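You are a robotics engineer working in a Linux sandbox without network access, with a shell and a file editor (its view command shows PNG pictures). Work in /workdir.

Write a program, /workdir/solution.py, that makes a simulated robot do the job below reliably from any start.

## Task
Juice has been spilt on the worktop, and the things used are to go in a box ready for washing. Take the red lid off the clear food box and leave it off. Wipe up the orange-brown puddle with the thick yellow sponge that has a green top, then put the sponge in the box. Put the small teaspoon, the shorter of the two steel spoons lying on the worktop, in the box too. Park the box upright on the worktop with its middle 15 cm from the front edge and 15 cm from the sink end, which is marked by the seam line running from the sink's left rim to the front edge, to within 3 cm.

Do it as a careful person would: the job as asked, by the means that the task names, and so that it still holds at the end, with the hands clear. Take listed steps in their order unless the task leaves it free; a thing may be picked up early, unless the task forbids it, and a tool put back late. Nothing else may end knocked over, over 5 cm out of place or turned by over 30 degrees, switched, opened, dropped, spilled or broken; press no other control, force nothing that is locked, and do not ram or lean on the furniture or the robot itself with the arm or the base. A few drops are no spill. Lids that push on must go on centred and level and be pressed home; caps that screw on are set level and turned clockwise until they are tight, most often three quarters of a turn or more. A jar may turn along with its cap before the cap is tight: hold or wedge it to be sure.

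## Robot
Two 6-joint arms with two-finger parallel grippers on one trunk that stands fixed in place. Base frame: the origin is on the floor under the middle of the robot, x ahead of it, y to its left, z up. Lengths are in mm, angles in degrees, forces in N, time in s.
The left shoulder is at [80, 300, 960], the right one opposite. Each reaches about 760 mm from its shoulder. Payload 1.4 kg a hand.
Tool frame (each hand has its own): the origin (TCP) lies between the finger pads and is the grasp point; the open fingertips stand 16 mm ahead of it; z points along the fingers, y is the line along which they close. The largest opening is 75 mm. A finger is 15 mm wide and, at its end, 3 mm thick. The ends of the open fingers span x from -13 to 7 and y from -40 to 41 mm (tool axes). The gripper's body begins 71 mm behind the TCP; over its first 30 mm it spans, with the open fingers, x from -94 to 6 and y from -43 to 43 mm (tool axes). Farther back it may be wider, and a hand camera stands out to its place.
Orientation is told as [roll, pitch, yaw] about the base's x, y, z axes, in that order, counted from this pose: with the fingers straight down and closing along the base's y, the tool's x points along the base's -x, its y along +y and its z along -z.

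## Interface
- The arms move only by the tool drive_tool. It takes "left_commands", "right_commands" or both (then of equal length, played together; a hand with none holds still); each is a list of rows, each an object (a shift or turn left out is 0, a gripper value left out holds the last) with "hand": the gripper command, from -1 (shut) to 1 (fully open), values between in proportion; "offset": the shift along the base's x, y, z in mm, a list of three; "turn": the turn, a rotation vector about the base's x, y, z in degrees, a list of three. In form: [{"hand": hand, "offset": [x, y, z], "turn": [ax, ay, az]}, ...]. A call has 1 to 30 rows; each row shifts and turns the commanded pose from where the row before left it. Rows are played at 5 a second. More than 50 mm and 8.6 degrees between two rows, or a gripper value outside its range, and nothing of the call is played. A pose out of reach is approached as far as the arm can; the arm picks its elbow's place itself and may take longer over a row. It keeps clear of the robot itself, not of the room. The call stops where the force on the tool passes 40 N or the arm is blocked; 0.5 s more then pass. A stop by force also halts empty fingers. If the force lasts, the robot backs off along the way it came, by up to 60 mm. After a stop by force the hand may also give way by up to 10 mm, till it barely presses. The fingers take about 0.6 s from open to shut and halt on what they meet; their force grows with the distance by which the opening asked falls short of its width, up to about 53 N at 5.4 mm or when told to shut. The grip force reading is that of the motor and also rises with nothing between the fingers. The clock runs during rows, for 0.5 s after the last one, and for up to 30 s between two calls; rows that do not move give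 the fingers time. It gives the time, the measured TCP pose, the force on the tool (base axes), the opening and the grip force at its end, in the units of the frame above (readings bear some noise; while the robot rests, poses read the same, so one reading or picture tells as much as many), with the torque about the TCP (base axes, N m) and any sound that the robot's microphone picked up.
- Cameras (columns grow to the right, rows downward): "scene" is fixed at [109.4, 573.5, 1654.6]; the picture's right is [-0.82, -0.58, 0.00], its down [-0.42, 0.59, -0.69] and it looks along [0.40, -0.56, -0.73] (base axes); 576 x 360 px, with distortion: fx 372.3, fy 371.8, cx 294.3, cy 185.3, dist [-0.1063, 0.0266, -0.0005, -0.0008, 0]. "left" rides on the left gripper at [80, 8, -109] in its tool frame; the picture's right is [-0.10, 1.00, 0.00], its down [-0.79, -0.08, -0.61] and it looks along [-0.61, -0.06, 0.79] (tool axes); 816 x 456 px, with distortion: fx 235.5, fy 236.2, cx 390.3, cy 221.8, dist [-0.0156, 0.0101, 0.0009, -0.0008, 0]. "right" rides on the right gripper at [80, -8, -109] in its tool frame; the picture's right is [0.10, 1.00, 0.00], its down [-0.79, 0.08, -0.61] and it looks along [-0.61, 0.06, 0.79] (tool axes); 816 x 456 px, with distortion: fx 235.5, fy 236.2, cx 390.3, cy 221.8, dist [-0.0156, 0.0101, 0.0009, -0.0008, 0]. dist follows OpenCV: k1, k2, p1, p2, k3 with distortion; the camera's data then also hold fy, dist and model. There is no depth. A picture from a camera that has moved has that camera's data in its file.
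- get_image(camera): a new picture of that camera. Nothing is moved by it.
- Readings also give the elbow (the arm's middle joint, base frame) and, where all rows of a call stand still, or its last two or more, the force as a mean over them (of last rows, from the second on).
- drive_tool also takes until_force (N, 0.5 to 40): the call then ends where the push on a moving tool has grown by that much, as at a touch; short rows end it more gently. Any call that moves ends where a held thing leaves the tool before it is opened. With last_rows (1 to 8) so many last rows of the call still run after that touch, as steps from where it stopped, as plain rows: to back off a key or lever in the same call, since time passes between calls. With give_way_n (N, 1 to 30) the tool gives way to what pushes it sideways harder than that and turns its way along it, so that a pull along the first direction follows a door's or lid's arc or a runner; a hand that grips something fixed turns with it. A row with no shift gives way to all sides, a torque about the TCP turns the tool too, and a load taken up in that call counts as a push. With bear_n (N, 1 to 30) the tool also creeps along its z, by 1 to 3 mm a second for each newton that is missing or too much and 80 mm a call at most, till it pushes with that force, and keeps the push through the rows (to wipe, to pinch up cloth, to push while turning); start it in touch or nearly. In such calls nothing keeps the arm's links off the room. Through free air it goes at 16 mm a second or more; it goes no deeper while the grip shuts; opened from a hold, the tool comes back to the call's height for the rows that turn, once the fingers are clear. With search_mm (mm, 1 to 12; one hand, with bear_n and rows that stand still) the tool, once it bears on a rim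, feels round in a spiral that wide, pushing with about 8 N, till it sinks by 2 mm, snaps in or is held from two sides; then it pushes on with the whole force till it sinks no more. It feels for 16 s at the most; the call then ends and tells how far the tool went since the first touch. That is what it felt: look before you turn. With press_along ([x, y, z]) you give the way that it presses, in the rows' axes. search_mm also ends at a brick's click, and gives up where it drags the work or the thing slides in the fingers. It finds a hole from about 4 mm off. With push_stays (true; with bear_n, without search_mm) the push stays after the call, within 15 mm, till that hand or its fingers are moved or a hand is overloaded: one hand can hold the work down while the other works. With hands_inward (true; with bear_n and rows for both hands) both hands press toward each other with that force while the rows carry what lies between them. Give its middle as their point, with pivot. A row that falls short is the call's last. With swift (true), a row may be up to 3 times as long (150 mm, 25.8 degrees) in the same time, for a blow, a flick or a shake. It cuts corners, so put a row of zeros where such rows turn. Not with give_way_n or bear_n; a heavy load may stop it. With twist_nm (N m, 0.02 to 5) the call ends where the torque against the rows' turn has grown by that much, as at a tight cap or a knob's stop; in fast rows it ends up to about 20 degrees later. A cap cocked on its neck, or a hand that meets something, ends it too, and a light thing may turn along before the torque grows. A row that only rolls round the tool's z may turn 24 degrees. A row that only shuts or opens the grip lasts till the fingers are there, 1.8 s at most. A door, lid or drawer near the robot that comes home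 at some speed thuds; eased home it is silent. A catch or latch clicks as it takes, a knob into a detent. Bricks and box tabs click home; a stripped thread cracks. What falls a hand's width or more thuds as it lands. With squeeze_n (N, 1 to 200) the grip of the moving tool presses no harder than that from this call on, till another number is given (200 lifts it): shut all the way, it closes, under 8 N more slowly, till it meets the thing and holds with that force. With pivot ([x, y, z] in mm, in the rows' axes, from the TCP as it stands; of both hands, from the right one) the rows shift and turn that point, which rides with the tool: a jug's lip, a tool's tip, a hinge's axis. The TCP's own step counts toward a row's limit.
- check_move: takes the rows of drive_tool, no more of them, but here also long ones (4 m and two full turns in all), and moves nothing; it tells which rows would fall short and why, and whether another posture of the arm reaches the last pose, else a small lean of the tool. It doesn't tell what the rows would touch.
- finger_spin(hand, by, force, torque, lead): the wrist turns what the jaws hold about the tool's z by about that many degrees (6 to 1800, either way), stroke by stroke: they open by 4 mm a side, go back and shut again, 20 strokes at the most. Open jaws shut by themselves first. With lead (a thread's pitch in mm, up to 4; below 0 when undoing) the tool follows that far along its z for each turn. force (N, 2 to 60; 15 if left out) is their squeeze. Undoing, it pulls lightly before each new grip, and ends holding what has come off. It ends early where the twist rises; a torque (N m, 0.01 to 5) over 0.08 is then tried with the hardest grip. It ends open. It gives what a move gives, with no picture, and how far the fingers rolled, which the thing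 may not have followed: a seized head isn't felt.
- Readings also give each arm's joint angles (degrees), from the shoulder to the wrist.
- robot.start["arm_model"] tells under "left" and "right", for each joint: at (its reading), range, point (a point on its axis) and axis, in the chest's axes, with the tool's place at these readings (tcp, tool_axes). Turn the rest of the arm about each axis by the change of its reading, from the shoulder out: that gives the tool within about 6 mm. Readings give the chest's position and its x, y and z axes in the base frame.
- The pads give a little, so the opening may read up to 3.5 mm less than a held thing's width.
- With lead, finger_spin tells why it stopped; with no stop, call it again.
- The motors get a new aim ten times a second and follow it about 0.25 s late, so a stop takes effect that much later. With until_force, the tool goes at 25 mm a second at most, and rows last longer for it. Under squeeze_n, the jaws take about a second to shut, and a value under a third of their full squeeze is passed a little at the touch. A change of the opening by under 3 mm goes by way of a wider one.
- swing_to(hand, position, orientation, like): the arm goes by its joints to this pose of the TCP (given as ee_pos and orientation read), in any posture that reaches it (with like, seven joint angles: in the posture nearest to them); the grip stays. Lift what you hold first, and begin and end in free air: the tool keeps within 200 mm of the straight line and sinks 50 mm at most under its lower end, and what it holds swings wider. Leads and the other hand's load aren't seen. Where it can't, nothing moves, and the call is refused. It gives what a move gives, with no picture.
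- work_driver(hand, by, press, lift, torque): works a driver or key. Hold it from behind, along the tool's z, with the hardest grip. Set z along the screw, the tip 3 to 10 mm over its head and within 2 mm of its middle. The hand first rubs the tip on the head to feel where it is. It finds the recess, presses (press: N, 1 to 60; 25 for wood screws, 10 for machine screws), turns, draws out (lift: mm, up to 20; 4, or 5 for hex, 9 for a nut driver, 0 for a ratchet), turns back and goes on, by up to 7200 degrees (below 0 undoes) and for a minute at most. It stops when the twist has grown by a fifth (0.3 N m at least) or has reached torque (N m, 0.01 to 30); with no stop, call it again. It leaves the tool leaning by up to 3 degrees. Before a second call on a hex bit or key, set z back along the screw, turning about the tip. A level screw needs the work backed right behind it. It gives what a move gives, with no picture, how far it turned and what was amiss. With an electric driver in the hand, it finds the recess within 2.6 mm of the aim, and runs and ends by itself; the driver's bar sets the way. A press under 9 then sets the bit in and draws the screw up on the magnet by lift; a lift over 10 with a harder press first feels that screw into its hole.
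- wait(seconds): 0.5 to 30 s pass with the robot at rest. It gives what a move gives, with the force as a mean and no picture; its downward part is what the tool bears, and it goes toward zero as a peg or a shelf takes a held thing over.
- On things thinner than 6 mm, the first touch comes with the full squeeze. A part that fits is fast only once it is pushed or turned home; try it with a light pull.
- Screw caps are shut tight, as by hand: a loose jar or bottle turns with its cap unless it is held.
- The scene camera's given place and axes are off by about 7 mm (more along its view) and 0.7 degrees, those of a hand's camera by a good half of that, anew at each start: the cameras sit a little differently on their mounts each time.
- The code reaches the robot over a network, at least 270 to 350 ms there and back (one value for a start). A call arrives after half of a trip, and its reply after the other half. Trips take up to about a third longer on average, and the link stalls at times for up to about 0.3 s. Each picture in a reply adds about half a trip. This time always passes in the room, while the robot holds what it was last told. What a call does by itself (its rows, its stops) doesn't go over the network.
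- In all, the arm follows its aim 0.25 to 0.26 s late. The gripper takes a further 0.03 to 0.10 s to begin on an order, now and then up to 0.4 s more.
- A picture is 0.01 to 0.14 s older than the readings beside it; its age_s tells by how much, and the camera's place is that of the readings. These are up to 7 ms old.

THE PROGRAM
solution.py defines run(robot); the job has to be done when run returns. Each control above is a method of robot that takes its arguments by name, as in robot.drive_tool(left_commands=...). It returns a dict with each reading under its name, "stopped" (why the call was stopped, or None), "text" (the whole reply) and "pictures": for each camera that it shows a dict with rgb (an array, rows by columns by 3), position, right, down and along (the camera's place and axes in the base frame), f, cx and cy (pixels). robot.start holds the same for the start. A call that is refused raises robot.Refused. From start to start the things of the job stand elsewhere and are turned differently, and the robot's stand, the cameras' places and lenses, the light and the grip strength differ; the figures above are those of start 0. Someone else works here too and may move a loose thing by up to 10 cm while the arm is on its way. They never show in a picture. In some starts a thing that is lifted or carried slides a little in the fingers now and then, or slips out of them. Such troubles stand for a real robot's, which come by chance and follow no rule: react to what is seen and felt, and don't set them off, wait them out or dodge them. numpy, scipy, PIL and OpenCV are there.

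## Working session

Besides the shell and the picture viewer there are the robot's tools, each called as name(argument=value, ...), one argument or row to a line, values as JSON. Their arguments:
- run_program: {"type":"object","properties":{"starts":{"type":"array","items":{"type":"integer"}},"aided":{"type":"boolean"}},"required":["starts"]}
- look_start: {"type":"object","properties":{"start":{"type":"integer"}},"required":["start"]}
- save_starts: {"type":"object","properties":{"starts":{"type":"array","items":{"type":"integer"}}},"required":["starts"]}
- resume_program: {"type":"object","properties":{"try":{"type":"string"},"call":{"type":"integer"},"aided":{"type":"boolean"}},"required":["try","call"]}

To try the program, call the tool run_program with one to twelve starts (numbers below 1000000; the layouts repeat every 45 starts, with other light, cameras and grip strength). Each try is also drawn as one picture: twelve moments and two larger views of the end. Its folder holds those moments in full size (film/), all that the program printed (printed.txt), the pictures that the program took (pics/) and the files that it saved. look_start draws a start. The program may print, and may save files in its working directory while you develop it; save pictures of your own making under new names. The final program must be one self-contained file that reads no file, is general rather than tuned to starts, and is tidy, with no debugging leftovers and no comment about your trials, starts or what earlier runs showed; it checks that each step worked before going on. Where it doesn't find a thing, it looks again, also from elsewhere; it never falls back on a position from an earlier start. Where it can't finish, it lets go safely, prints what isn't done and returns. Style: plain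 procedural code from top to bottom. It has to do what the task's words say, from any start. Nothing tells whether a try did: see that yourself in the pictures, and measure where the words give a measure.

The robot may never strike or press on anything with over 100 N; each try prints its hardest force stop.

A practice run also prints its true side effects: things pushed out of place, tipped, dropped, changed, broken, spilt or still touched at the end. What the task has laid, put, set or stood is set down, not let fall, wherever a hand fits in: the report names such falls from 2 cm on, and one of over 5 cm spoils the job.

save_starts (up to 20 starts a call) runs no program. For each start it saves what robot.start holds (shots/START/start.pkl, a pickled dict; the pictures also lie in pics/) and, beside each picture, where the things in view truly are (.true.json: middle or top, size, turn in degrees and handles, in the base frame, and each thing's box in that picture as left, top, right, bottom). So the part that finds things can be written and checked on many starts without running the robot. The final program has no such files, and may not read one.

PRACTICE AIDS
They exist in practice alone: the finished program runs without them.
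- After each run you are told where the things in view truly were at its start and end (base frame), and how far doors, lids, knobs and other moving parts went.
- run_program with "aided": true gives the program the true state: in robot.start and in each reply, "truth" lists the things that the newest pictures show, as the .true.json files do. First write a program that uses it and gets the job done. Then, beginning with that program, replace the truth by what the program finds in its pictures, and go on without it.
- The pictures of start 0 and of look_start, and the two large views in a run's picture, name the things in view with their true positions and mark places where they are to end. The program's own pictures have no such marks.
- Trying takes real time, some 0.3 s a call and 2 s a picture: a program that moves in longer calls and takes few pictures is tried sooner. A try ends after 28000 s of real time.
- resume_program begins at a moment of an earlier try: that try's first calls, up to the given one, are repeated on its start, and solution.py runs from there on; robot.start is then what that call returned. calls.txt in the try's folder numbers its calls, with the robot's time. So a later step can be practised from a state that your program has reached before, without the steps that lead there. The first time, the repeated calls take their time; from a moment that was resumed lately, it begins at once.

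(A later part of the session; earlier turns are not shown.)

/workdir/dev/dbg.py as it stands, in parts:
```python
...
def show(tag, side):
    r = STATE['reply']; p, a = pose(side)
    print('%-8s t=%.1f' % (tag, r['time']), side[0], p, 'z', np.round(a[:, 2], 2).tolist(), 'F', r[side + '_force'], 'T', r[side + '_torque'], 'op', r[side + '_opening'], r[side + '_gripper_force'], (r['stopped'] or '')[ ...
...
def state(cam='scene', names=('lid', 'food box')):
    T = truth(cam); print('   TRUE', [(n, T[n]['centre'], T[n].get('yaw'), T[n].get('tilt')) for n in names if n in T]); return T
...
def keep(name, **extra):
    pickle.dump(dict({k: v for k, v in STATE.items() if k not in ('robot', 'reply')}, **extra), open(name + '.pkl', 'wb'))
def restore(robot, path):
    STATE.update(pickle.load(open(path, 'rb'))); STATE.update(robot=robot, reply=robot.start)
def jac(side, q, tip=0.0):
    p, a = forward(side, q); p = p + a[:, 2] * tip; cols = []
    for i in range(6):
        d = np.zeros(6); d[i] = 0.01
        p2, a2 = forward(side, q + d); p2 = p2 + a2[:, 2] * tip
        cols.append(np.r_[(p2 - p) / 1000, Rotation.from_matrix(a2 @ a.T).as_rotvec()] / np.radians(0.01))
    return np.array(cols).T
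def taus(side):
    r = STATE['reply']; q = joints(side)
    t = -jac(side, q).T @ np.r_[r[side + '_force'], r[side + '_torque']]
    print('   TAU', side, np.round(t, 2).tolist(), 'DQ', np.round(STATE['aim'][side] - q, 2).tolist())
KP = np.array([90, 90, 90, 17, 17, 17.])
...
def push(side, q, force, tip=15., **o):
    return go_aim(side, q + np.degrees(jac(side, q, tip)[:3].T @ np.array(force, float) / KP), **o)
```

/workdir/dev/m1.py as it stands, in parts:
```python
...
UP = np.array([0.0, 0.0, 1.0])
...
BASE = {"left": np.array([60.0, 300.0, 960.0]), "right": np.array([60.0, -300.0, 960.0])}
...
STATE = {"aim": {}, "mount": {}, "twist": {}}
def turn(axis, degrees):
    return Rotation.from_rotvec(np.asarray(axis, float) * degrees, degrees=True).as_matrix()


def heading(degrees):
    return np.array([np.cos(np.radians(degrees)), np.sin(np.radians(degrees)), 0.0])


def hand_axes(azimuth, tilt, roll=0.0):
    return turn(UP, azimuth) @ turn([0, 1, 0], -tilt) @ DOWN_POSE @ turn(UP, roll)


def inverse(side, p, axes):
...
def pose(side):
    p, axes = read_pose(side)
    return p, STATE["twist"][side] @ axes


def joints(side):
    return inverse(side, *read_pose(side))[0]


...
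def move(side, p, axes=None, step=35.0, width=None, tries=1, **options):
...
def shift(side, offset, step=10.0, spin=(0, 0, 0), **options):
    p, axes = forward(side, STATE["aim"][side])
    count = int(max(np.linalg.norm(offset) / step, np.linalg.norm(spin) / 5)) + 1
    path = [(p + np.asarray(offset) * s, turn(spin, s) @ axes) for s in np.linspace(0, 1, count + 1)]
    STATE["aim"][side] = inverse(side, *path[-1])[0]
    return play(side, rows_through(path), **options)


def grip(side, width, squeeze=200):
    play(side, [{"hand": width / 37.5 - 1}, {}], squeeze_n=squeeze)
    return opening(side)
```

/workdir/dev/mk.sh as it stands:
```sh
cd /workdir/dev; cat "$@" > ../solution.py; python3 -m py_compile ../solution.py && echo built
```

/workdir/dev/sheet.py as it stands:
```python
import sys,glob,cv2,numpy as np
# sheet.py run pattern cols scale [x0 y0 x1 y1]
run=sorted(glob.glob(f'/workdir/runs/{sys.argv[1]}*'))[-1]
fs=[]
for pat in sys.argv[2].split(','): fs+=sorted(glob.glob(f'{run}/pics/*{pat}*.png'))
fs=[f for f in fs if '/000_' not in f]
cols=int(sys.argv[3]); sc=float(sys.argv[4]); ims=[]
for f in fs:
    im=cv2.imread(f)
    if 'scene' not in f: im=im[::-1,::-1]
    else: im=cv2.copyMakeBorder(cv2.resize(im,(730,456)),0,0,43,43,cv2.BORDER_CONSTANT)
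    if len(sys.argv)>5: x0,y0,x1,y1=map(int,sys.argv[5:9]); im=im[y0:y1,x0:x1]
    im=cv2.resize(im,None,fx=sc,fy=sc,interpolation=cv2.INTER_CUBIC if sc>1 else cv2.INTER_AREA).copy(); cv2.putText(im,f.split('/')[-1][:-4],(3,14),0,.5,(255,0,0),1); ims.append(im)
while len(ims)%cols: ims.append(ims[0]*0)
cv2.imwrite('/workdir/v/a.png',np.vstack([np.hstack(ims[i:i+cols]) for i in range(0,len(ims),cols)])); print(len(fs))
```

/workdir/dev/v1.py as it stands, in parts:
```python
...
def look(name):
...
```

resume_program(
  try="runs/026_start0",
  call=30,
  aided=true,
)

```text
start 0: the program ran to its end; ended at 63 s after 29 calls; force stops 0; side effects: food box tipped; food box is still touched; sponge was laid on the spill, not wiped over it; picture: runs/027_start0/film.png
truly, at the start (base frame, mm): food box middle [620.0, 50.0, 930.0], turned 0.0 degrees; sponge middle [670.0, -160.0, 916.0]; teaspoon middle [616.0, 291.0, 907.0], turned 78.0 degrees; worktop top [760.0, 520.0, 900.0], turned -90.0 degrees; scouring pad middle [530.0, 400.0, 905.0]; top kitchen drawer middle [622.0, 85.0, 777.0], slid to 0.0 (shut 0.0, open 475.0); lid middle [620.0, 50.0, 959.0], turned 0.0 degrees; mug middle [510.0, 684.0, 954.0], turned -90.0 degrees
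truly, at the end (base frame, mm): food box middle [478.0, 191.0, 942.0], turned 4.0 degrees; sponge middle [670.0, -160.0, 916.0]; teaspoon middle [616.0, 291.0, 907.0], turned 78.0 degrees; worktop top [760.0, 520.0, 900.0], turned -90.0 degrees; lid middle [480.0, 163.0, 949.0], turned 4.0 degrees; scouring pad middle [530.0, 400.0, 905.0]; top kitchen drawer middle [622.0, 85.0, 777.0], slid to 0.0 (shut 0.0, open 475.0); plain spoon middle [756.0, 442.0, 905.0], turned -2.0 degrees; second kitchen drawer middle [622.0, 85.0, 634.0], slid to 0.0 (shut 0.0, open 475.0)
truly, parts that move: top kitchen drawer slides from 0 (shut) to 475 (open) mm: 0 at the start, 0 to 0 on the way, 0 at the end; second kitchen drawer slides from 0 (shut) to 475 (open) mm: 0 at the start, 0 to 0 on the way, 0 at the end
  47.3,  87.5, -42. ,   1.2]), np.float64(21.848198243455784))
above    t=39.6 l [ 462.3  181.  1039.5] z [0.16, -0.31, -0.94] F [7.0, -1.2, 2.6] T [0.03, -0.07, 0.03] op 0.0 41.1  []
above    t=42.9 l [ 472.3  214.8 1008.8] z [0.06, -0.6, -0.8] F [-7.5, -1.7, -2.2] T [0.09, -0.19, 0.02] op 0.0 41.1  []
touch    t=44.7 l [ 473.7  214.5 1009.9] z [0.05, -0.6, -0.79] F [-5.4, -1.4, -2.1] T [0.01, -0.09, 0.0] op 0.0 40.8 stopped in row 2 (left hand): the force on the tool changed by as much []
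   TRUE [('lid', [480.0, 163.0, 949.0], 4.0, 76), ('food box', [478.0, 191.0, 942.0], 4.0, 76)]
push5    t=47.1 l [472.1 217.  999.6] z [0.04, -0.59, -0.81] F [-11.5, -0.8, -3.3] T [-0.09, -0.02, 0.09] op 0.0 40.8  []
   TAU left [1.19, -0.81, -2.48, -2.27, -0.16, 0.01] DQ [0.12, 0.6, -0.19, -0.4, 0.51, 0.11]
   TRUE [('lid', [480.0, 163.0, 949.0], 4.0, 76), ('food box', [478.0, 191.0, 942.0], 4.0, 76)]
push10   t=48.9 l [473.2 220.6 990.9] z [0.03, -0.57, -0.82] F [7.0, 1.2, 6.5] T [0.1, 0.04, 0.01] op 0.0 40.6  []
   TAU left [-1.06, 2.28, 2.47, 1.2, 0.39, 0.15] DQ [0.01, 1.06, 0.19, -0.53, 1.32, 0.21]
   TRUE [('lid', [480.0, 163.0, 949.0], 4.0, 76), ('food box', [478.0, 191.0, 942.0], 4.0, 76)]
push15   t=50.7 l [473.3 221.  989.3] z [0.03, -0.57, -0.82] F [6.1, 2.0, 9.1] T [0.04, 0.04, 0.01] op 0.0 40.6  []
   TAU left [-1.32, 3.32, 2.88, 0.9, 0.61, 0.2] DQ [-0.12, 2.28, 0.45, -0.73, 3.42, 0.76]
   TRUE [('lid', [480.0, 163.0, 949.0], 4.0, 76), ('food box', [478.0, 191.0, 942.0], 4.0, 76)]
push20   t=52.5 l [473.3 221.9 988.1] z [0.03, -0.57, -0.82] F [-8.6, -2.7, 7.1] T [0.03, -0.01, 0.04] op 0.0 40.5  []
   TAU left [1.75, 3.02, 0.06, -2.1, 0.99, 0.3] DQ [-0.24, 3.39, 1.06, -1.24, 5.33, 1.19]
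   TRUE [('lid', [480.0, 163.0, 949.0], 4.0, 76), ('food box', [478.0, 191.0, 942.0], 4.0, 76)]
push25   t=54.3 l [473.5 221.1 987.2] z [0.02, -0.57, -0.82] F [-2.3, -0.8, 14.0] T [0.04, -0.05, 0.01] op 0.0 40.4  []
   TAU left [0.5, 5.57, 2.58, -1.0, 1.43, 0.37] DQ [-0.13, 4.44, 1.84, -1.75, 7.23, 1.67]
   TRUE [('lid', [480.0, 163.0, 949.0], 4.0, 76), ('food box', [478.0, 191.0, 942.0], 4.0, 76)]
(array([ 58.3,  65.3,  13.8,  79.2, -42.4,  40. ]), np.float64(-82.28924481339186)) (array([ 63.1,  60.6,  13.8,  88.1, -44. ,  46.1]), np.float64(-94.16410844045242))
pre      t=61.9 r [379.1 101.5 994.1] z [0.72, -0.12, -0.68] F [-1.4, -2.2, 1.1] T [0.08, -0.09, 0.01] op 50.1 0.1  []
   TRUE [('lid', [480.0, 163.0, 949.0], 4.0, 76), ('food box', [478.0, 191.0, 942.0], 4.0, 76)]
```

```bash
cd /workdir/dev; ls ../runs/027_start0/pics | grep png; python3 sheet.py 027 left,right 3 0.65
```

```text
038_left.png
040_left.png
041_scene.png
044_left.png
048_left.png
050_scene.png
051_left.png
053_scene.png
055_scene.png
057_scene.png
059_scene.png
061_scene.png
062_left.png
064_right.png
068_right.png
069_scene.png
8
```

View /workdir/v/a.png

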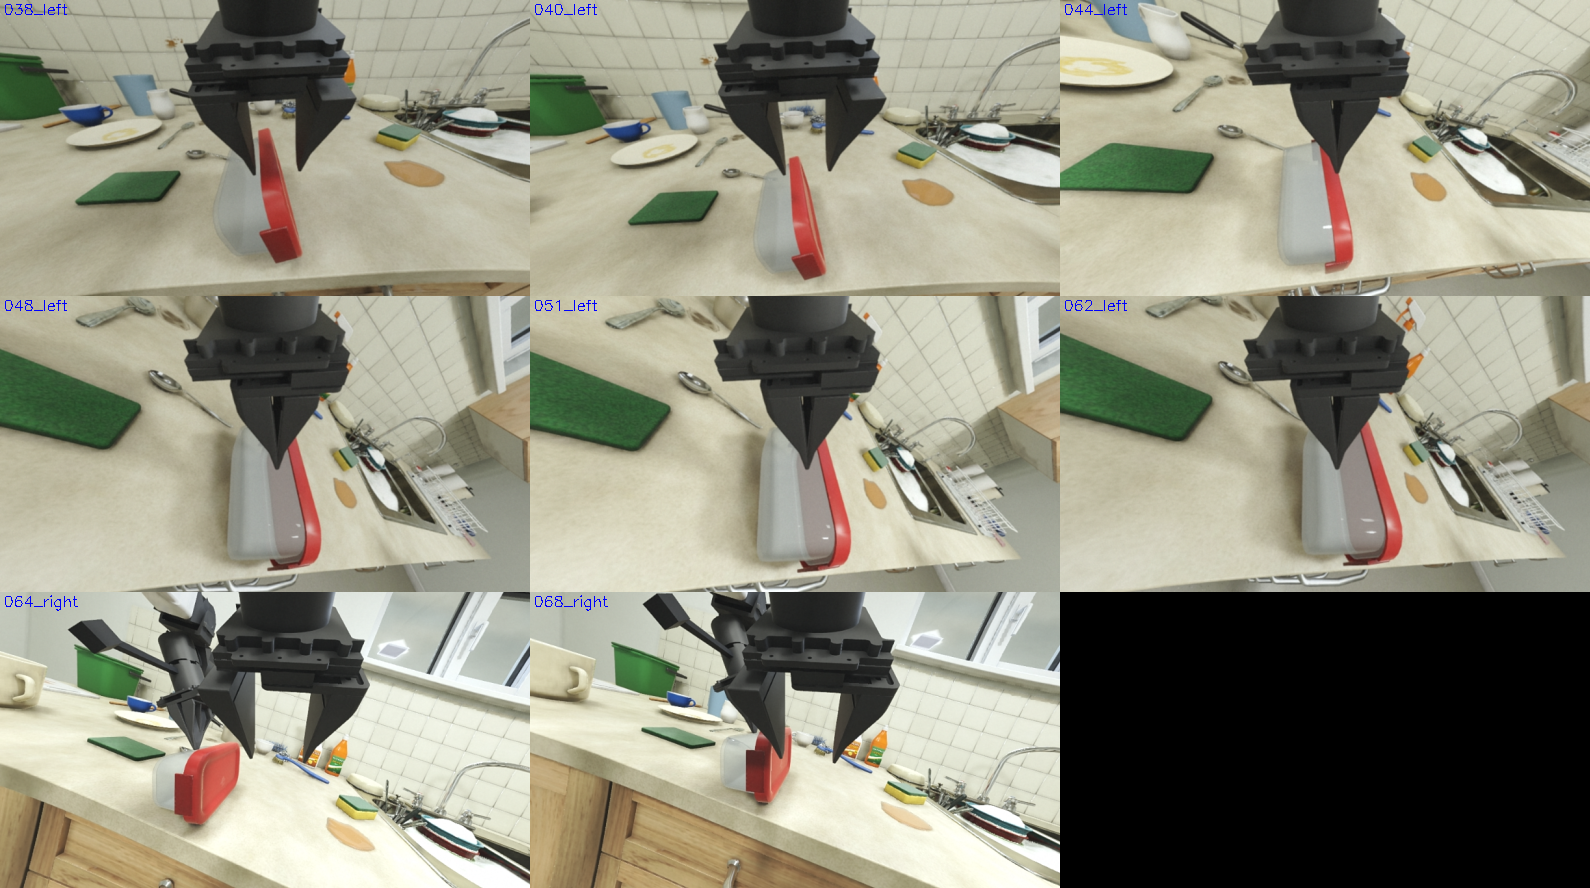

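```bash
cd /workdir/dev; cat > geo.py <<'EOF'
exec(open('m1.py').read())
from scipy.spatial import cKDTree
np.set_printoptions(precision=1,suppress=True,linewidth=200)
def box(xs,ys,zs,st=8):
    g=[np.linspace(a,b,max(2,int(abs(b-a)/st)+1)) for a,b in (xs,ys,zs)]
    return np.stack(np.meshgrid(*g),-1).reshape(-1,3)
def hand(op):
    P=[box((-94,10),(-45,45),(-105,-71)),box((-76,-12),(-32,32),(-200,-105)),box((62,100),(-28,28),(-130,-95)),np.linspace([0,0,-120],[80,0,-115],12)]
    for z in np.linspace(15,-71,14):
        x0=np.interp(-z,[-15,60],[-5,-85]); x1=np.interp(-z,[-15,60],[8,21]); t=np.interp(-z,[-15,60],[3,35])
        for s in (1,-1): P.append(box((x0,x1),(s*op/2,s*min(op/2+t,max(45,op/2+8))),(z,z)))
    return np.vstack(P)
def margin(side,p,A):
    q,sp=inverse(side,p,A)
    return min(sp/2,88-abs(q[3]),86-abs(q[4]),118-abs(q[5]))
def gap(p1,A1,o1,p2,A2,o2,skip=0):
    a=hand(o1); b=hand(o2); a=a[a[:,2]<-skip]; b=b[b[:,2]<-skip]
    return cKDTree(a@A1.T+p1).query(b@A2.T+p2)[0].min()
EOF
cat > t1.py <<'EOF'
exec(open('geo.py').read())
for x in (400,450,490):
  for y in (0,50):
    for psi in (0,20,40):
        B=turn(UP,psi)@turn([1,0,0],-14); lid=np.array([x,y,949.])
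        best=[]
        for th in (30,40,50,60):
            R=B@hand_axes(0,th); pr=lid+B@[-15,0,47]
            mr=min(margin('right',pr,R),margin('right',pr-R[:,2]*60,R))
            for az in range(-90,-10,10):
                for t in (30,40,50):
                    L=hand_axes(az,t,-90); tip=lid+B@[-5,45,39]; pl=tip-15*L[:,2]
                    ml=min(margin('left',pl,L),margin('left',pl+UP*30,L))
                    if min(ml,mr)>5: best.append((round(gap(pr,R,45,pl,L,0,30)),th,az,t,round(mr),round(ml)))
        roll=[round(margin('left',lid+B@[-30,0,47+20],B@hand_axes(0,d))) for d in (10,20,30,40)]
        print(x,y,psi,'roll',roll,sorted(best)[-3:],[b for b in sorted(best) if b[3]<=40][-1:])
EOF
python3 t1.py
```

```text
400 0 0 roll [16, 28, 39, 50] [(9, 40, -90, 50, 6, 33), (9, 50, -90, 50, 22, 33), (10, 60, -90, 50, 29, 33)] [(2, 60, -80, 40, 29, 34)]
400 0 20 roll [18, 24, 30, 36] [(14, 50, -90, 50, 48, 36), (14, 60, -80, 50, 44, 43), (17, 60, -90, 50, 44, 36)] [(7, 60, -90, 40, 44, 26)]
400 0 40 roll [15, 16, 15, 12] [(17, 60, -70, 50, 68, 51), (20, 60, -80, 50, 68, 45), (22, 60, -90, 50, 68, 39)] [(11, 60, -90, 40, 68, 29)]
400 50 0 roll [18, 29, 41, 52] [(7, 60, -80, 50, 27, 38), (9, 50, -90, 50, 11, 24), (10, 60, -90, 50, 27, 24)] [(2, 60, -80, 40, 27, 29)]
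400 50 20 roll [20, 27, 34, 40] [(14, 50, -90, 50, 44, 27), (14, 60, -80, 50, 41, 40), (17, 60, -90, 50, 41, 27)] [(7, 60, -90, 40, 41, 21)]
400 50 40 roll [19, 21, 21, 20] [(17, 60, -70, 50, 63, 46), (20, 60, -80, 50, 63, 41), (22, 60, -90, 50, 63, 31)] [(11, 60, -90, 40, 63, 24)]
450 0 0 roll [7, 23, 37, 50] [(9, 40, -90, 50, 5, 24), (9, 50, -90, 50, 27, 24), (10, 60, -90, 50, 32, 24)] [(2, 60, -80, 40, 32, 27)]
450 0 20 roll [11, 21, 29, 37] [(14, 50, -90, 50, 52, 28), (14, 60, -80, 50, 49, 42), (17, 60, -90, 50, 49, 28)] [(7, 60, -90, 40, 49, 18)]
450 0 40 roll [10, 12, 14, 14] [(17, 60, -70, 50, 75, 49), (20, 60, -80, 50, 75, 43), (22, 60, -90, 50, 75, 32)] [(11, 60, -90, 40, 75, 22)]
450 50 0 roll [12, 26, 40, 53] [(7, 60, -80, 50, 28, 33), (9, 50, -90, 50, 7, 17), (10, 60, -90, 50, 28, 17)] [(2, 60, -80, 40, 28, 23)]
450 50 20 roll [16, 25, 34, 43] [(14, 50, -90, 50, 40, 21), (14, 60, -80, 50, 46, 36), (17, 60, -90, 50, 46, 21)] [(7, 60, -90, 40, 46, 14)]
450 50 40 roll [16, 19, 22, 23] [(17, 60, -70, 50, 69, 45), (20, 60, -80, 50, 69, 39), (22, 60, -90, 50, 69, 25)] [(11, 60, -90, 40, 69, 18)]
490 0 0 roll [-6, 10, 26, 43] [(7, 60, -80, 50, 35, 25), (9, 50, -90, 50, 20, 8), (10, 60, -90, 50, 35, 8)] [(2, 60, -80, 40, 35, 13)]
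490 0 20 roll [-5, 10, 21, 32] [(14, 50, -90, 50, 47, 16), (14, 60, -80, 50, 54, 33), (17, 60, -90, 50, 54, 16)] [(7, 60, -90, 40, 54, 6)]
490 0 40 roll [-2, 5, 8, 10] [(17, 60, -70, 50, 79, 48), (20, 60, -80, 50, 79, 39), (22, 60, -90, 50, 79, 22)] [(11, 60, -90, 40, 79, 12)]
490 50 0 roll [1, 20, 37, 52] [(3, 60, -70, 50, 23, 42), (7, 60, -80, 50, 23, 25), (10, 60, -90, 50, 23, 6)] [(2, 60, -80, 40, 23, 15)]
490 50 20 roll [9, 22, 33, 43] [(14, 50, -90, 50, 30, 13), (14, 60, -80, 50, 50, 31), (17, 60, -90, 50, 50, 13)] [(4, 60, -80, 40, 50, 20)]
490 50 40 roll [10, 15, 20, 23] [(17, 60, -70, 50, 66, 44), (20, 60, -80, 50, 66, 35), (22, 60, -90, 50, 66, 18)] [(11, 60, -90, 40, 66, 10)]
```

```bash
cd /workdir/dev; sed -i 's/^KP = .*/KP = np.array([80, 80, 80, 11, 11, 11.])/' dbg.py; cat > e.py <<'EOF'


def run(robot):
    restore(robot,'/workdir/runs/014_start0/s.pkl')
    for s in BASE: STATE['aim'][s]=joints(s)
    p,A=pose('left')
    move('left',[480,100,1025],A); state()
    D=turn(UP,25)@turn([1,0,0],76)@A; print(D[:,2],inverse('left',[440,25,1020],D))
    move('left',[440,25,1020],D,tries=2); show('down','left'); state()
    shift('left',[0,0,-45],step=5,until_force=6); show('touch','left'); state()
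    grip('left',45); p,A=pose('left')
    move('left',p-A[:,2]*30+[-15,0,5],turn(UP,0)@A); c=look('left'); T=state(); show('off','left')
    lid=np.array(T['lid']['centre'],float); psi=T['lid']['yaw']
    B=turn(UP,psi)@turn([1,0,0],-14)
    L=hand_axes(psi-95,48,-90); spot=lid+B@[0,45,39]-15*L[:,2]
    print(inverse('left',spot+UP*40,L))
    move('left',spot+UP*40,L,width=0); show('above','left'); look('left')
    move('left',spot+UP*10,L,tries=2); show('above','left'); look('left')
    q=inverse('left',spot,STATE['twist']['left'].T@L)[0]
    for f in (6,12):
        push('left',q,[0,0,-f]); show('push%d'%f,'left'); taus('left'); state()
    look('left')
    R=hand_axes(psi,55)
    at=lid+B@[-20,0,47]
    print(inverse('right',at,R), inverse('right',at-R[:,2]*70,R))
    move('right',at-R[:,2]*70+turn(UP,psi)@[0,-60,20],R,width=45); look('right')
    move('right',at-R[:,2]*50,R,tries=2); look('right'); show('pre','right'); state()
    keep('s',q=q,lid=lid,psi=psi)
EOF
sh mk.sh m1.py v1.py dbg.py e.py
```

```text
built
```

resume_program(
  try="runs/014_start0",
  call=18,
  aided=true,
)

```text
start 0: the program ran to its end; ended at 52 s after 27 calls; force stops 0; side effects: food box tipped; food box is still touched; sponge was laid on the spill, not wiped over it; picture: runs/028_start0/film.png
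truly, at the start (base frame, mm): food box middle [620.0, 50.0, 930.0], turned 0.0 degrees; sponge middle [670.0, -160.0, 916.0]; teaspoon middle [616.0, 291.0, 907.0], turned 78.0 degrees; worktop top [760.0, 520.0, 900.0], turned -90.0 degrees; scouring pad middle [530.0, 400.0, 905.0]; top kitchen drawer middle [622.0, 85.0, 777.0], slid to 0.0 (shut 0.0, open 475.0); lid middle [620.0, 50.0, 959.0], turned 0.0 degrees; mug middle [510.0, 684.0, 954.0], turned -90.0 degrees
truly, at the end (base frame, mm): food box middle [472.0, 71.0, 942.0], turned 29.0 degrees; sponge middle [670.0, -160.0, 916.0]; teaspoon middle [616.0, 291.0, 907.0], turned 78.0 degrees; worktop top [760.0, 520.0, 900.0], turned -90.0 degrees; lid middle [486.0, 46.0, 949.0], turned 29.0 degrees; top kitchen drawer middle [622.0, 85.0, 777.0], slid to 0.0 (shut 0.0, open 475.0); scouring pad middle [530.0, 400.0, 905.0]; second kitchen drawer middle [622.0, 85.0, 634.0], slid to 0.0 (shut 0.0, open 475.0); dish brush middle [875.0, 0.0, 920.0], turned 82.0 degrees
truly, parts that move: top kitchen drawer slides from 0 (shut) to 475 (open) mm: 0 at the start, 0 to 0 on the way, 0 at the end; second kitchen drawer slides from 0 (shut) to 475 (open) mm: 0 at the start, 0 to 0 on the way, 0 at the end
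   TRUE [('lid', [523.0, 46.0, 996.0], 3.0, 6), ('food box', [521.0, 48.0, 967.0], 3.0, 6)]
[ 0.3  0.1 -0.9] (array([-36.9,  45. ,  31.4,  89.9,  16. , -63.1]), np.float64(6.076770319519255))
down     t=28.1 l [ 438.9   23.  1021. ] z [0.34, 0.08, -0.94] F [-5.7, 5.2, -5.5] T [-0.14, 0.05, 0.01] op 16.0 52.9  []
   TRUE [('lid', [481.0, 41.0, 965.0], 27.0, 81), ('food box', [468.0, 67.0, 960.0], 27.0, 81)]
touch    t=30.0 l [ 438.    22.7 1017.3] z [0.34, 0.09, -0.94] F [2.2, -1.7, 1.3] T [-0.11, 0.11, -0.01] op 15.9 53.1 stopped in row 2 (left hand): the force on the tool changed by as much []
   TRUE [('lid', [480.0, 41.0, 960.0], 27.0, 81), ('food box', [468.0, 67.0, 956.0], 27.0, 81)]
   TRUE [('lid', [486.0, 47.0, 949.0], 30.0, 76), ('food box', [472.0, 71.0, 942.0], 30.0, 76)]
off      t=33.4 l [ 418.9   20.2 1058.1] z [0.42, 0.11, -0.9] F [-6.1, 6.2, -6.9] T [-0.11, -0.06, -0.06] op 44.9 0.1  []
(array([ -9.8,  16.8,  89.9,  40.9, -37.6, -46.1]), np.float64(109.52690945481646))
above    t=36.7 l [ 456.7  106.6 1027.6] z [0.33, -0.66, -0.68] F [6.9, -0.6, 1.8] T [0.08, 0.11, 0.11] op 0.0 40.8  []
above    t=39.6 l [452.9 103.  995.4] z [0.31, -0.67, -0.67] F [2.1, 1.5, 1.1] T [-0.07, 0.02, -0.08] op 0.0 40.8  []
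push6    t=41.6 l [453.  104.8 990. ] z [0.32, -0.67, -0.67] F [0.5, 0.2, 8.3] T [0.03, -0.06, 0.05] op 0.0 40.6  []
   TAU left [-0.23, 3.36, 2.83, 0.76, 0.77, 0.26] DQ [-0.02, 2.58, 1.55, 1.56, 2.99, 0.87]
   TRUE [('lid', [486.0, 47.0, 949.0], 30.0, 76), ('food box', [472.0, 71.0, 942.0], 30.0, 76)]
push12   t=43.6 l [453.1 105.  988. ] z [0.32, -0.66, -0.68] F [-1.0, 0.3, 12.8] T [0.01, -0.03, 0.11] op 0.0 40.9  []
   TAU left [-0.03, 5.17, 3.92, 0.82, 1.36, 0.45] DQ [0.0, 4.17, 2.84, 4.22, 6.47, 1.83]
   TRUE [('lid', [486.0, 47.0, 949.0], 29.0, 76), ('food box', [472.0, 71.0, 942.0], 29.0, 76)]
(array([ 43.5,  20.8,  91.6,  13.4, -11. ,   7.9]), np.float64(114.38275540349343)) (array([ 45.6,   7.8,  98.7,  19.5, -12.7,   9.1]), np.float64(135.2281572309181))
pre      t=50.9 r [ 426.4   24.6 1020.9] z [0.71, 0.41, -0.57] F [-3.8, -3.2, -1.9] T [-0.02, 0.0, 0.03] op 45.0 0.0  []
   TRUE [('lid', [486.0, 46.0, 949.0], 29.0, 76), ('food box', [472.0, 71.0, 942.0], 29.0, 76)]
```

```bash
cd /workdir/dev; cat ../runs/028_start0/printed.txt; tail -1 ../runs/028_start0/calls.txt; python3 sheet.py 028 left,right 3 0.65
```

```text
   TRUE [('lid', [523.0, 46.0, 996.0], 3.0, 6), ('food box', [521.0, 48.0, 967.0], 3.0, 6)]
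[ 0.3  0.1 -0.9] (array([-36.9,  45. ,  31.4,  89.9,  16. , -63.1]), np.float64(6.076770319519255))
down     t=28.1 l [ 438.9   23.  1021. ] z [0.34, 0.08, -0.94] F [-5.7, 5.2, -5.5] T [-0.14, 0.05, 0.01] op 16.0 52.9  []
   TRUE [('lid', [481.0, 41.0, 965.0], 27.0, 81), ('food box', [468.0, 67.0, 960.0], 27.0, 81)]
touch    t=30.0 l [ 438.    22.7 1017.3] z [0.34, 0.09, -0.94] F [2.2, -1.7, 1.3] T [-0.11, 0.11, -0.01] op 15.9 53.1 stopped in row 2 (left hand): the force on the tool changed by as much []
   TRUE [('lid', [480.0, 41.0, 960.0], 27.0, 81), ('food box', [468.0, 67.0, 956.0], 27.0, 81)]
   TRUE [('lid', [486.0, 47.0, 949.0], 30.0, 76), ('food box', [472.0, 71.0, 942.0], 30.0, 76)]
off      t=33.4 l [ 418.9   20.2 1058.1] z [0.42, 0.11, -0.9] F [-6.1, 6.2, -6.9] T [-0.11, -0.06, -0.06] op 44.9 0.1  []
(array([ -9.8,  16.8,  89.9,  40.9, -37.6, -46.1]), np.float64(109.52690945481646))
above    t=36.7 l [ 456.7  106.6 1027.6] z [0.33, -0.66, -0.68] F [6.9, -0.6, 1.8] T [0.08, 0.11, 0.11] op 0.0 40.8  []
above    t=39.6 l [452.9 103.  995.4] z [0.31, -0.67, -0.67] F [2.1, 1.5, 1.1] T [-0.07, 0.02, -0.08] op 0.0 40.8  []
push6    t=41.6 l [453.  104.8 990. ] z [0.32, -0.67, -0.67] F [0.5, 0.2, 8.3] T [0.03, -0.06, 0.05] op 0.0 40.6  []
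   TAU left [-0.23, 3.36, 2.83, 0.76, 0.77, 0.26] DQ [-0.02, 2.58, 1.55, 1.56, 2.99, 0.87]
   TRUE [('lid', [486.0, 47.0, 949.0], 30.0, 76), ('food box', [472.0, 71.0, 942.0], 30.0, 76)]
push12   t=43.6 l [453.1 105.  988. ] z [0.32, -0.66, -0.68] F [-1.0, 0.3, 12.8] T [0.01, -0.03, 0.11] op 0.0 40.9  []
   TAU left [-0.03, 5.17, 3.92, 0.82, 1.36, 0.45] DQ [0.0, 4.17, 2.84, 4.22, 6.47, 1.83]
   TRUE [('lid', [486.0, 47.0, 949.0], 29.0, 76), ('food box', [472.0, 71.0, 942.0], 29.0, 76)]
(array([ 43.5,  20.8,  91.6,  13.4, -11. ,   7.9]), np.float64(114.38275540349343)) (array([ 45.6,   7.8,  98.7,  19.5, -12.7,   9.1]), np.float64(135.2281572309181))
pre      t=50.9 r [ 426.4   24.6 1020.9] z [0.71, 0.41, -0.57] F [-3.8, -3.2, -1.9] T [-0.02, 0.0, 0.03] op 45.0 0.0  []
   TRUE [('lid', [486.0, 46.0, 949.0], 29.0, 76), ('food box', [472.0, 71.0, 942.0], 29.0, 76)]
45 51.8 s get_image
6
```

View /workdir/v/a.png

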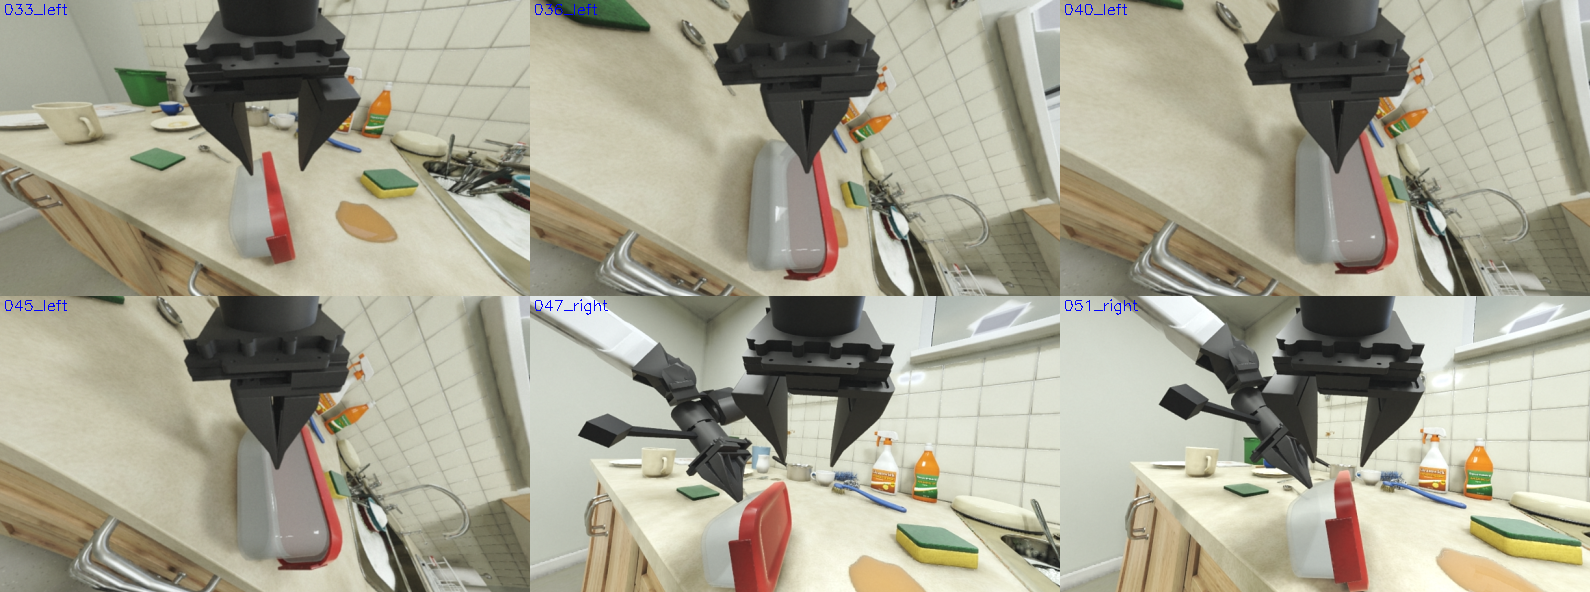

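```bash
cd /workdir/dev; cat > e.py <<'EOF'


def run(robot):
    restore(robot,'/workdir/runs/028_start0/s.pkl')
    q=STATE['q']; lid=STATE['lid']; psi=STATE['psi']
    B=turn(UP,psi)@turn([1,0,0],-14); n=turn(UP,psi)@[0,-1,0]
    R=hand_axes(psi,55)
    at=lid+B@[-20,0,47]+n*3
    push('left',q,[0,0,-25]); show('push','left'); state()
    move('right',at-R[:,2]*20,R,tries=2); look('right'); show('pre','right')
    move('right',at-R[:,2]*3,R,step=6,tries=2); look('right'); show('at','right'); state()
    grip('right',0); show('grip','right'); show('','left'); state(); look('right')
    qr=joints('right'); keep('s',qr=qr)
    for f in (4,7,10,13,16,19,22):
        push('right',qr,n*f,tip=0); show('pull%d'%f,'right'); show('','left'); T=state(); look('right')
        if np.linalg.norm(np.array(T['lid']['centre'])-lid)>25: break
EOF
sh mk.sh m1.py v1.py dbg.py e.py
```

```text
built
```

resume_program(
  try="runs/028_start0",
  call=45,
  aided=true,
)

```text
start 0: the program ran to its end; ended at 78 s after 30 calls; force stops 1, the hardest at 40 N; side effects: food box tipped; food box is still touched; food box/cap is still touched; sponge was laid on the spill, not wiped over it; picture: runs/029_start0/film.png
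truly, at the start (base frame, mm): food box middle [620.0, 50.0, 930.0], turned 0.0 degrees; sponge middle [670.0, -160.0, 916.0]; teaspoon middle [616.0, 291.0, 907.0], turned 78.0 degrees; worktop top [760.0, 520.0, 900.0], turned -90.0 degrees; scouring pad middle [530.0, 400.0, 905.0]; top kitchen drawer middle [622.0, 85.0, 777.0], slid to 0.0 (shut 0.0, open 475.0); lid middle [620.0, 50.0, 959.0], turned 0.0 degrees; mug middle [510.0, 684.0, 954.0], turned -90.0 degrees
truly, at the end (base frame, mm): food box middle [524.0, -8.0, 941.0], turned 18.0 degrees; sponge middle [670.0, -160.0, 916.0]; teaspoon middle [616.0, 291.0, 907.0], turned 78.0 degrees; worktop top [760.0, 520.0, 900.0], turned -90.0 degrees; lid middle [534.0, -42.0, 949.0], turned 17.0 degrees; top kitchen drawer middle [622.0, 85.0, 777.0], slid to 0.0 (shut 0.0, open 475.0); scouring pad middle [530.0, 400.0, 905.0]; second kitchen drawer middle [622.0, 85.0, 634.0], slid to 0.0 (shut 0.0, open 475.0); dish brush middle [875.0, 0.0, 920.0], turned 82.0 degrees
truly, parts that move: top kitchen drawer slides from 0 (shut) to 475 (open) mm: 0 at the start, 0 to 0 on the way, 0 at the end; second kitchen drawer slides from 0 (shut) to 475 (open) mm: 0 at the start, 0 to 0 on the way, 0 at the end
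)]
grip     t=62.5 r [466.   41.7 997.6] z [0.72, 0.41, -0.57] F [2.2, 2.5, 0.4] T [-0.1, -0.05, -0.19] op 17.7 53.6  []
         t=62.5 l [449.6 106.8 978.7] z [0.29, -0.67, -0.69] F [-0.7, 1.7, 23.7] T [0.0, -0.19, 0.08] op 0.0 40.7  []
   TRUE [('lid', [486.0, 47.0, 952.0], 30.0, 73), ('food box', [472.0, 71.0, 943.0], 29.0, 73)]
pull4    t=64.8 r [468.3  38.5 997.4] z [0.73, 0.39, -0.57] F [-2.6, 1.9, -0.5] T [0.09, -0.06, 0.0] op 17.6 53.1  []
         t=64.8 l [450. 106. 979.] z [0.29, -0.67, -0.69] F [-0.6, 1.3, 22.5] T [-0.12, -0.16, 0.0] op 0.0 40.7  []
   TRUE [('lid', [487.0, 46.0, 951.0], 30.0, 74), ('food box', [473.0, 71.0, 943.0], 30.0, 74)]
pull7    t=67.2 r [473.3  30.3 997.3] z [0.73, 0.37, -0.57] F [-1.9, 4.0, 1.0] T [-0.03, -0.06, 0.01] op 16.6 53.1  ['heard: pop']
         t=67.2 l [451.9 103.6 979.5] z [0.3, -0.67, -0.68] F [-1.2, -1.2, 21.7] T [-0.15, -0.17, 0.03] op 0.0 41.1  ['heard: pop']
   TRUE [('lid', [490.0, 41.0, 949.0], 29.0, 79), ('food box', [474.0, 68.0, 942.0], 30.0, 77)]
pull10   t=69.6 r [474.6  28.9 997.2] z [0.73, 0.37, -0.57] F [-3.6, 6.2, 0.1] T [-0.04, -0.07, 0.05] op 16.5 53.1  []
         t=69.6 l [452.3 103.4 979.7] z [0.3, -0.67, -0.68] F [-1.3, -0.6, 21.7] T [-0.11, -0.21, -0.01] op 0.0 40.0  []
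   TRUE [('lid', [490.0, 41.0, 949.0], 29.0, 79), ('food box', [475.0, 68.0, 942.0], 30.0, 77)]
pull13   t=72.0 r [476.   27.1 997.3] z [0.73, 0.37, -0.57] F [-4.0, 10.3, 0.4] T [-0.03, 0.04, 0.13] op 16.5 52.8  []
         t=72.0 l [453.1 103.2 979.9] z [0.3, -0.67, -0.68] F [-1.0, -0.4, 21.0] T [-0.1, -0.17, -0.03] op 0.0 40.7  []
   TRUE [('lid', [491.0, 40.0, 949.0], 29.0, 79), ('food box', [475.0, 67.0, 942.0], 30.0, 77)]
pull16   t=74.3 r [477.9  24.6 997.1] z [0.74, 0.37, -0.57] F [-6.1, 7.9, 0.6] T [0.16, 0.0, 0.48] op 16.4 52.7  []
         t=74.3 l [454.1 102.1 980.3] z [0.31, -0.67, -0.67] F [-1.7, -1.8, 19.9] T [-0.12, -0.17, 0.0] op 0.0 40.7  []
   TRUE [('lid', [492.0, 38.0, 949.0], 29.0, 79), ('food box', [477.0, 65.0, 942.0], 31.0, 78)]
pull19   t=77.0 r [512.6 -39.6 996.4] z [0.8, 0.16, -0.58] F [-1.2, -1.4, 0.7] T [-0.02, 0.04, 0.01] op 15.9 52.2 stopped in row 2 (left hand): the force on the tool passed its limit a []
         t=77.0 l [438.1 116.8 922.4] z [0.22, -0.58, -0.78] F [2.3, -0.1, 1.0] T [-0.09, -0.01, 0.02] op 0.0 0.0 stopped in row 2 (left hand): the force on the tool passed its limit a []
   TRUE [('lid', [534.0, -42.0, 949.0], 17.0, 75), ('food box', [524.0, -8.0, 941.0], 18.0, 80)]
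```

```bash
cd /workdir/dev; cat ../runs/029_start0/printed.txt | head -14; tail -1 ../runs/029_start0/calls.txt; python3 sheet.py 029 right 3 1.2 200 150 620 456
```

```text
push     t=53.8 l [450.7 105.4 979.8] z [0.29, -0.67, -0.69] F [0.0, 1.4, 24.3] T [-0.11, -0.17, 0.02] op 0.0 40.8  []
   TRUE [('lid', [486.0, 46.0, 950.0], 29.0, 76), ('food box', [473.0, 71.0, 942.0], 29.0, 76)]
pre      t=56.5 r [ 450.9   37.9 1008. ] z [0.71, 0.41, -0.57] F [-4.1, -4.7, -2.9] T [0.01, -0.08, 0.01] op 45.0 0.0  []
at       t=59.8 r [463.9  44.3 997.7] z [0.71, 0.41, -0.57] F [4.9, 3.6, 1.9] T [-0.02, 0.06, 0.0] op 45.0 0.1  []
   TRUE [('lid', [486.0, 46.0, 951.0], 29.0, 74), ('food box', [473.0, 71.0, 943.0], 29.0, 74)]
grip     t=62.5 r [466.   41.7 997.6] z [0.72, 0.41, -0.57] F [2.2, 2.5, 0.4] T [-0.1, -0.05, -0.19] op 17.7 53.6  []
         t=62.5 l [449.6 106.8 978.7] z [0.29, -0.67, -0.69] F [-0.7, 1.7, 23.7] T [0.0, -0.19, 0.08] op 0.0 40.7  []
   TRUE [('lid', [486.0, 47.0, 952.0], 30.0, 73), ('food box', [472.0, 71.0, 943.0], 29.0, 73)]
pull4    t=64.8 r [468.3  38.5 997.4] z [0.73, 0.39, -0.57] F [-2.6, 1.9, -0.5] T [0.09, -0.06, 0.0] op 17.6 53.1  []
         t=64.8 l [450. 106. 979.] z [0.29, -0.67, -0.69] F [-0.6, 1.3, 22.5] T [-0.12, -0.16, 0.0] op 0.0 40.7  []
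   TRUE [('lid', [487.0, 46.0, 951.0], 30.0, 74), ('food box', [473.0, 71.0, 943.0], 30.0, 74)]
pull7    t=67.2 r [473.3  30.3 997.3] z [0.73, 0.37, -0.57] F [-1.9, 4.0, 1.0] T [-0.03, -0.06, 0.01] op 16.6 53.1  ['heard: pop']
         t=67.2 l [451.9 103.6 979.5] z [0.3, -0.67, -0.68] F [-1.2, -1.2, 21.7] T [-0.15, -0.17, 0.03] op 0.0 41.1  ['heard: pop']
   TRUE [('lid', [490.0, 41.0, 949.0], 29.0, 79), ('food box', [474.0, 68.0, 942.0], 30.0, 77)]
75 77.9 s get_image
9
```

View /workdir/v/a.png

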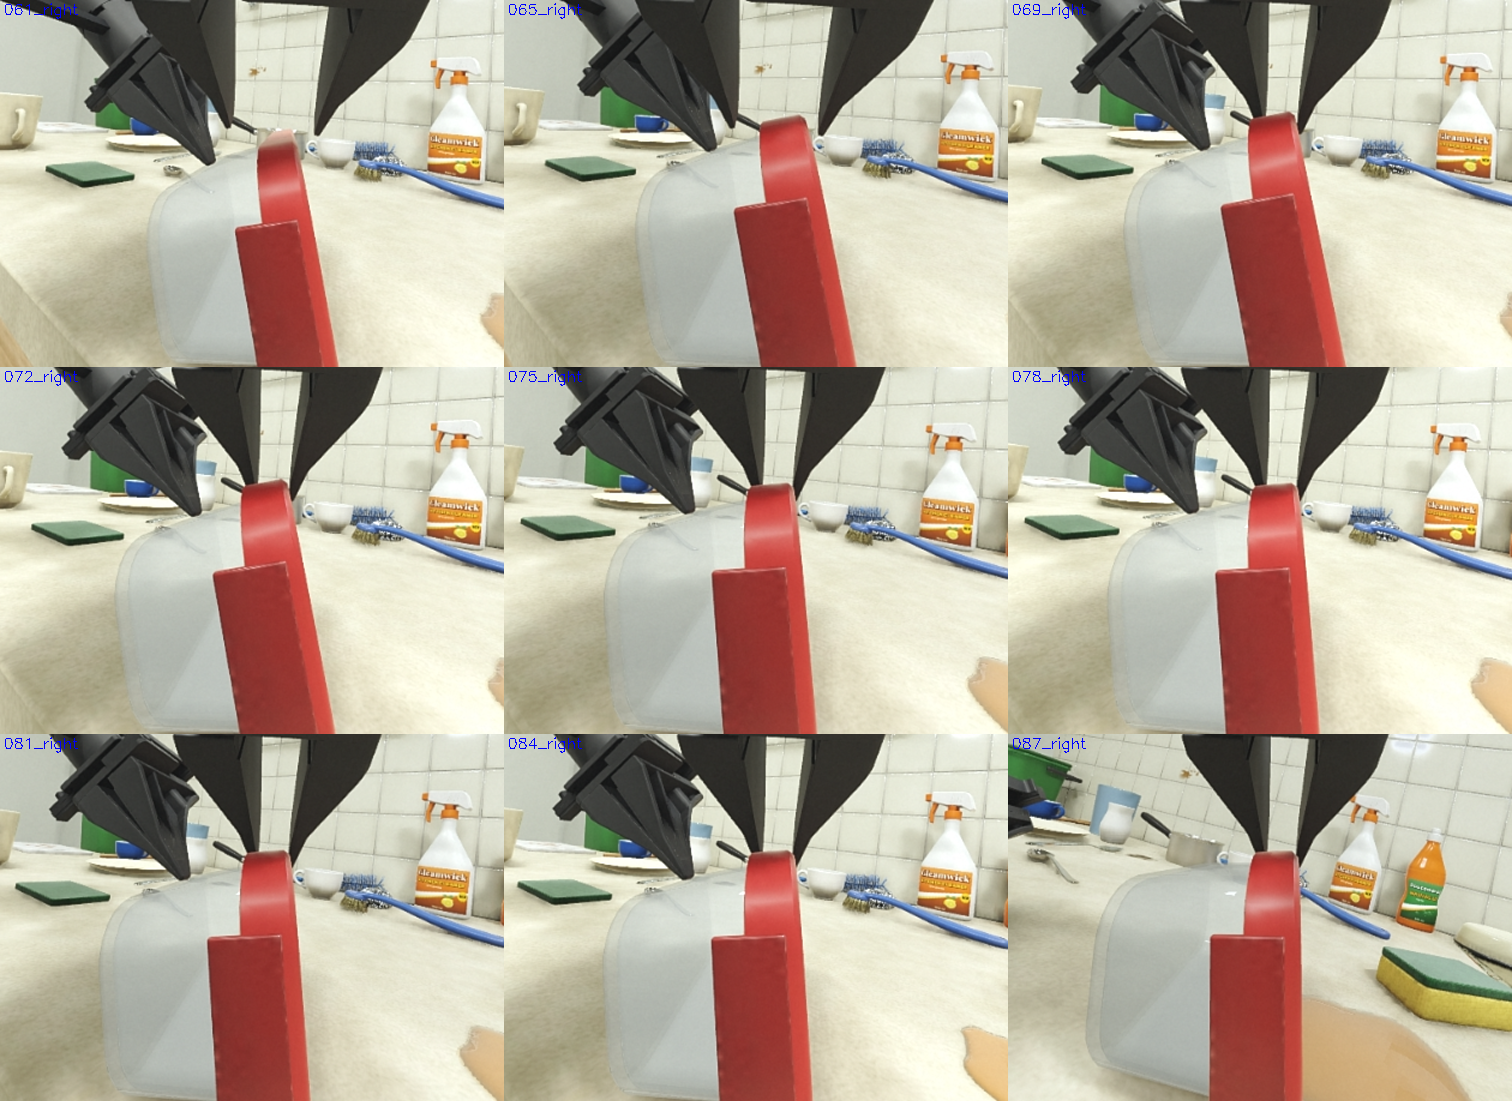

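```bash
cd /workdir/dev; sed -n 46,66p ../runs/029_start0/calls.txt; cat > e.py <<'EOF'


def run(robot):
    restore(robot,'/workdir/runs/029_start0/s.pkl')
    q=STATE['q']; lid=STATE['lid']; psi=STATE['psi']; qr=STATE['qr']
    n=turn(UP,psi)@[0,-1,0]; u=heading(psi)
    STATE['aim']['right']=qr+np.degrees(jac('right',qr,0)[:3].T@(n*7)/KP)
    show('now','right'); state()
    p,A=pose('right')
    move('right',p,A); show('relax','right'); state()
    push('left',q,[0,0,-6]); show('ease','left'); state(); look('right')
    A=turn(u,-13)@A
    move('right',p,A); show('align','right'); state(); look('right')
    for k in range(1,7):
        move('right',p+n*5*k+UP*1.0*k,turn(u,4*(-1)**k)@A); show('out%d'%k,'right'); show('','left'); state(); look('right')
EOF
sh mk.sh m1.py v1.py dbg.py e.py
```

```text
46 53.8 s drive_tool
47 54.2 s get_image
48 55.4 s drive_tool
49 56.5 s drive_tool
50 56.8 s get_image
51 58.7 s drive_tool
52 59.8 s drive_tool
53 60.2 s get_image
54 60.8 s get_image
55 62.5 s drive_tool
56 62.8 s get_image
57 63.3 s get_image
58 64.8 s drive_tool
59 65.2 s get_image
60 65.7 s get_image
61 67.2 s drive_tool
62 67.6 s get_image
63 68.1 s get_image
64 69.6 s drive_tool
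65 70.0 s get_image
66 70.5 s get_image
built
```

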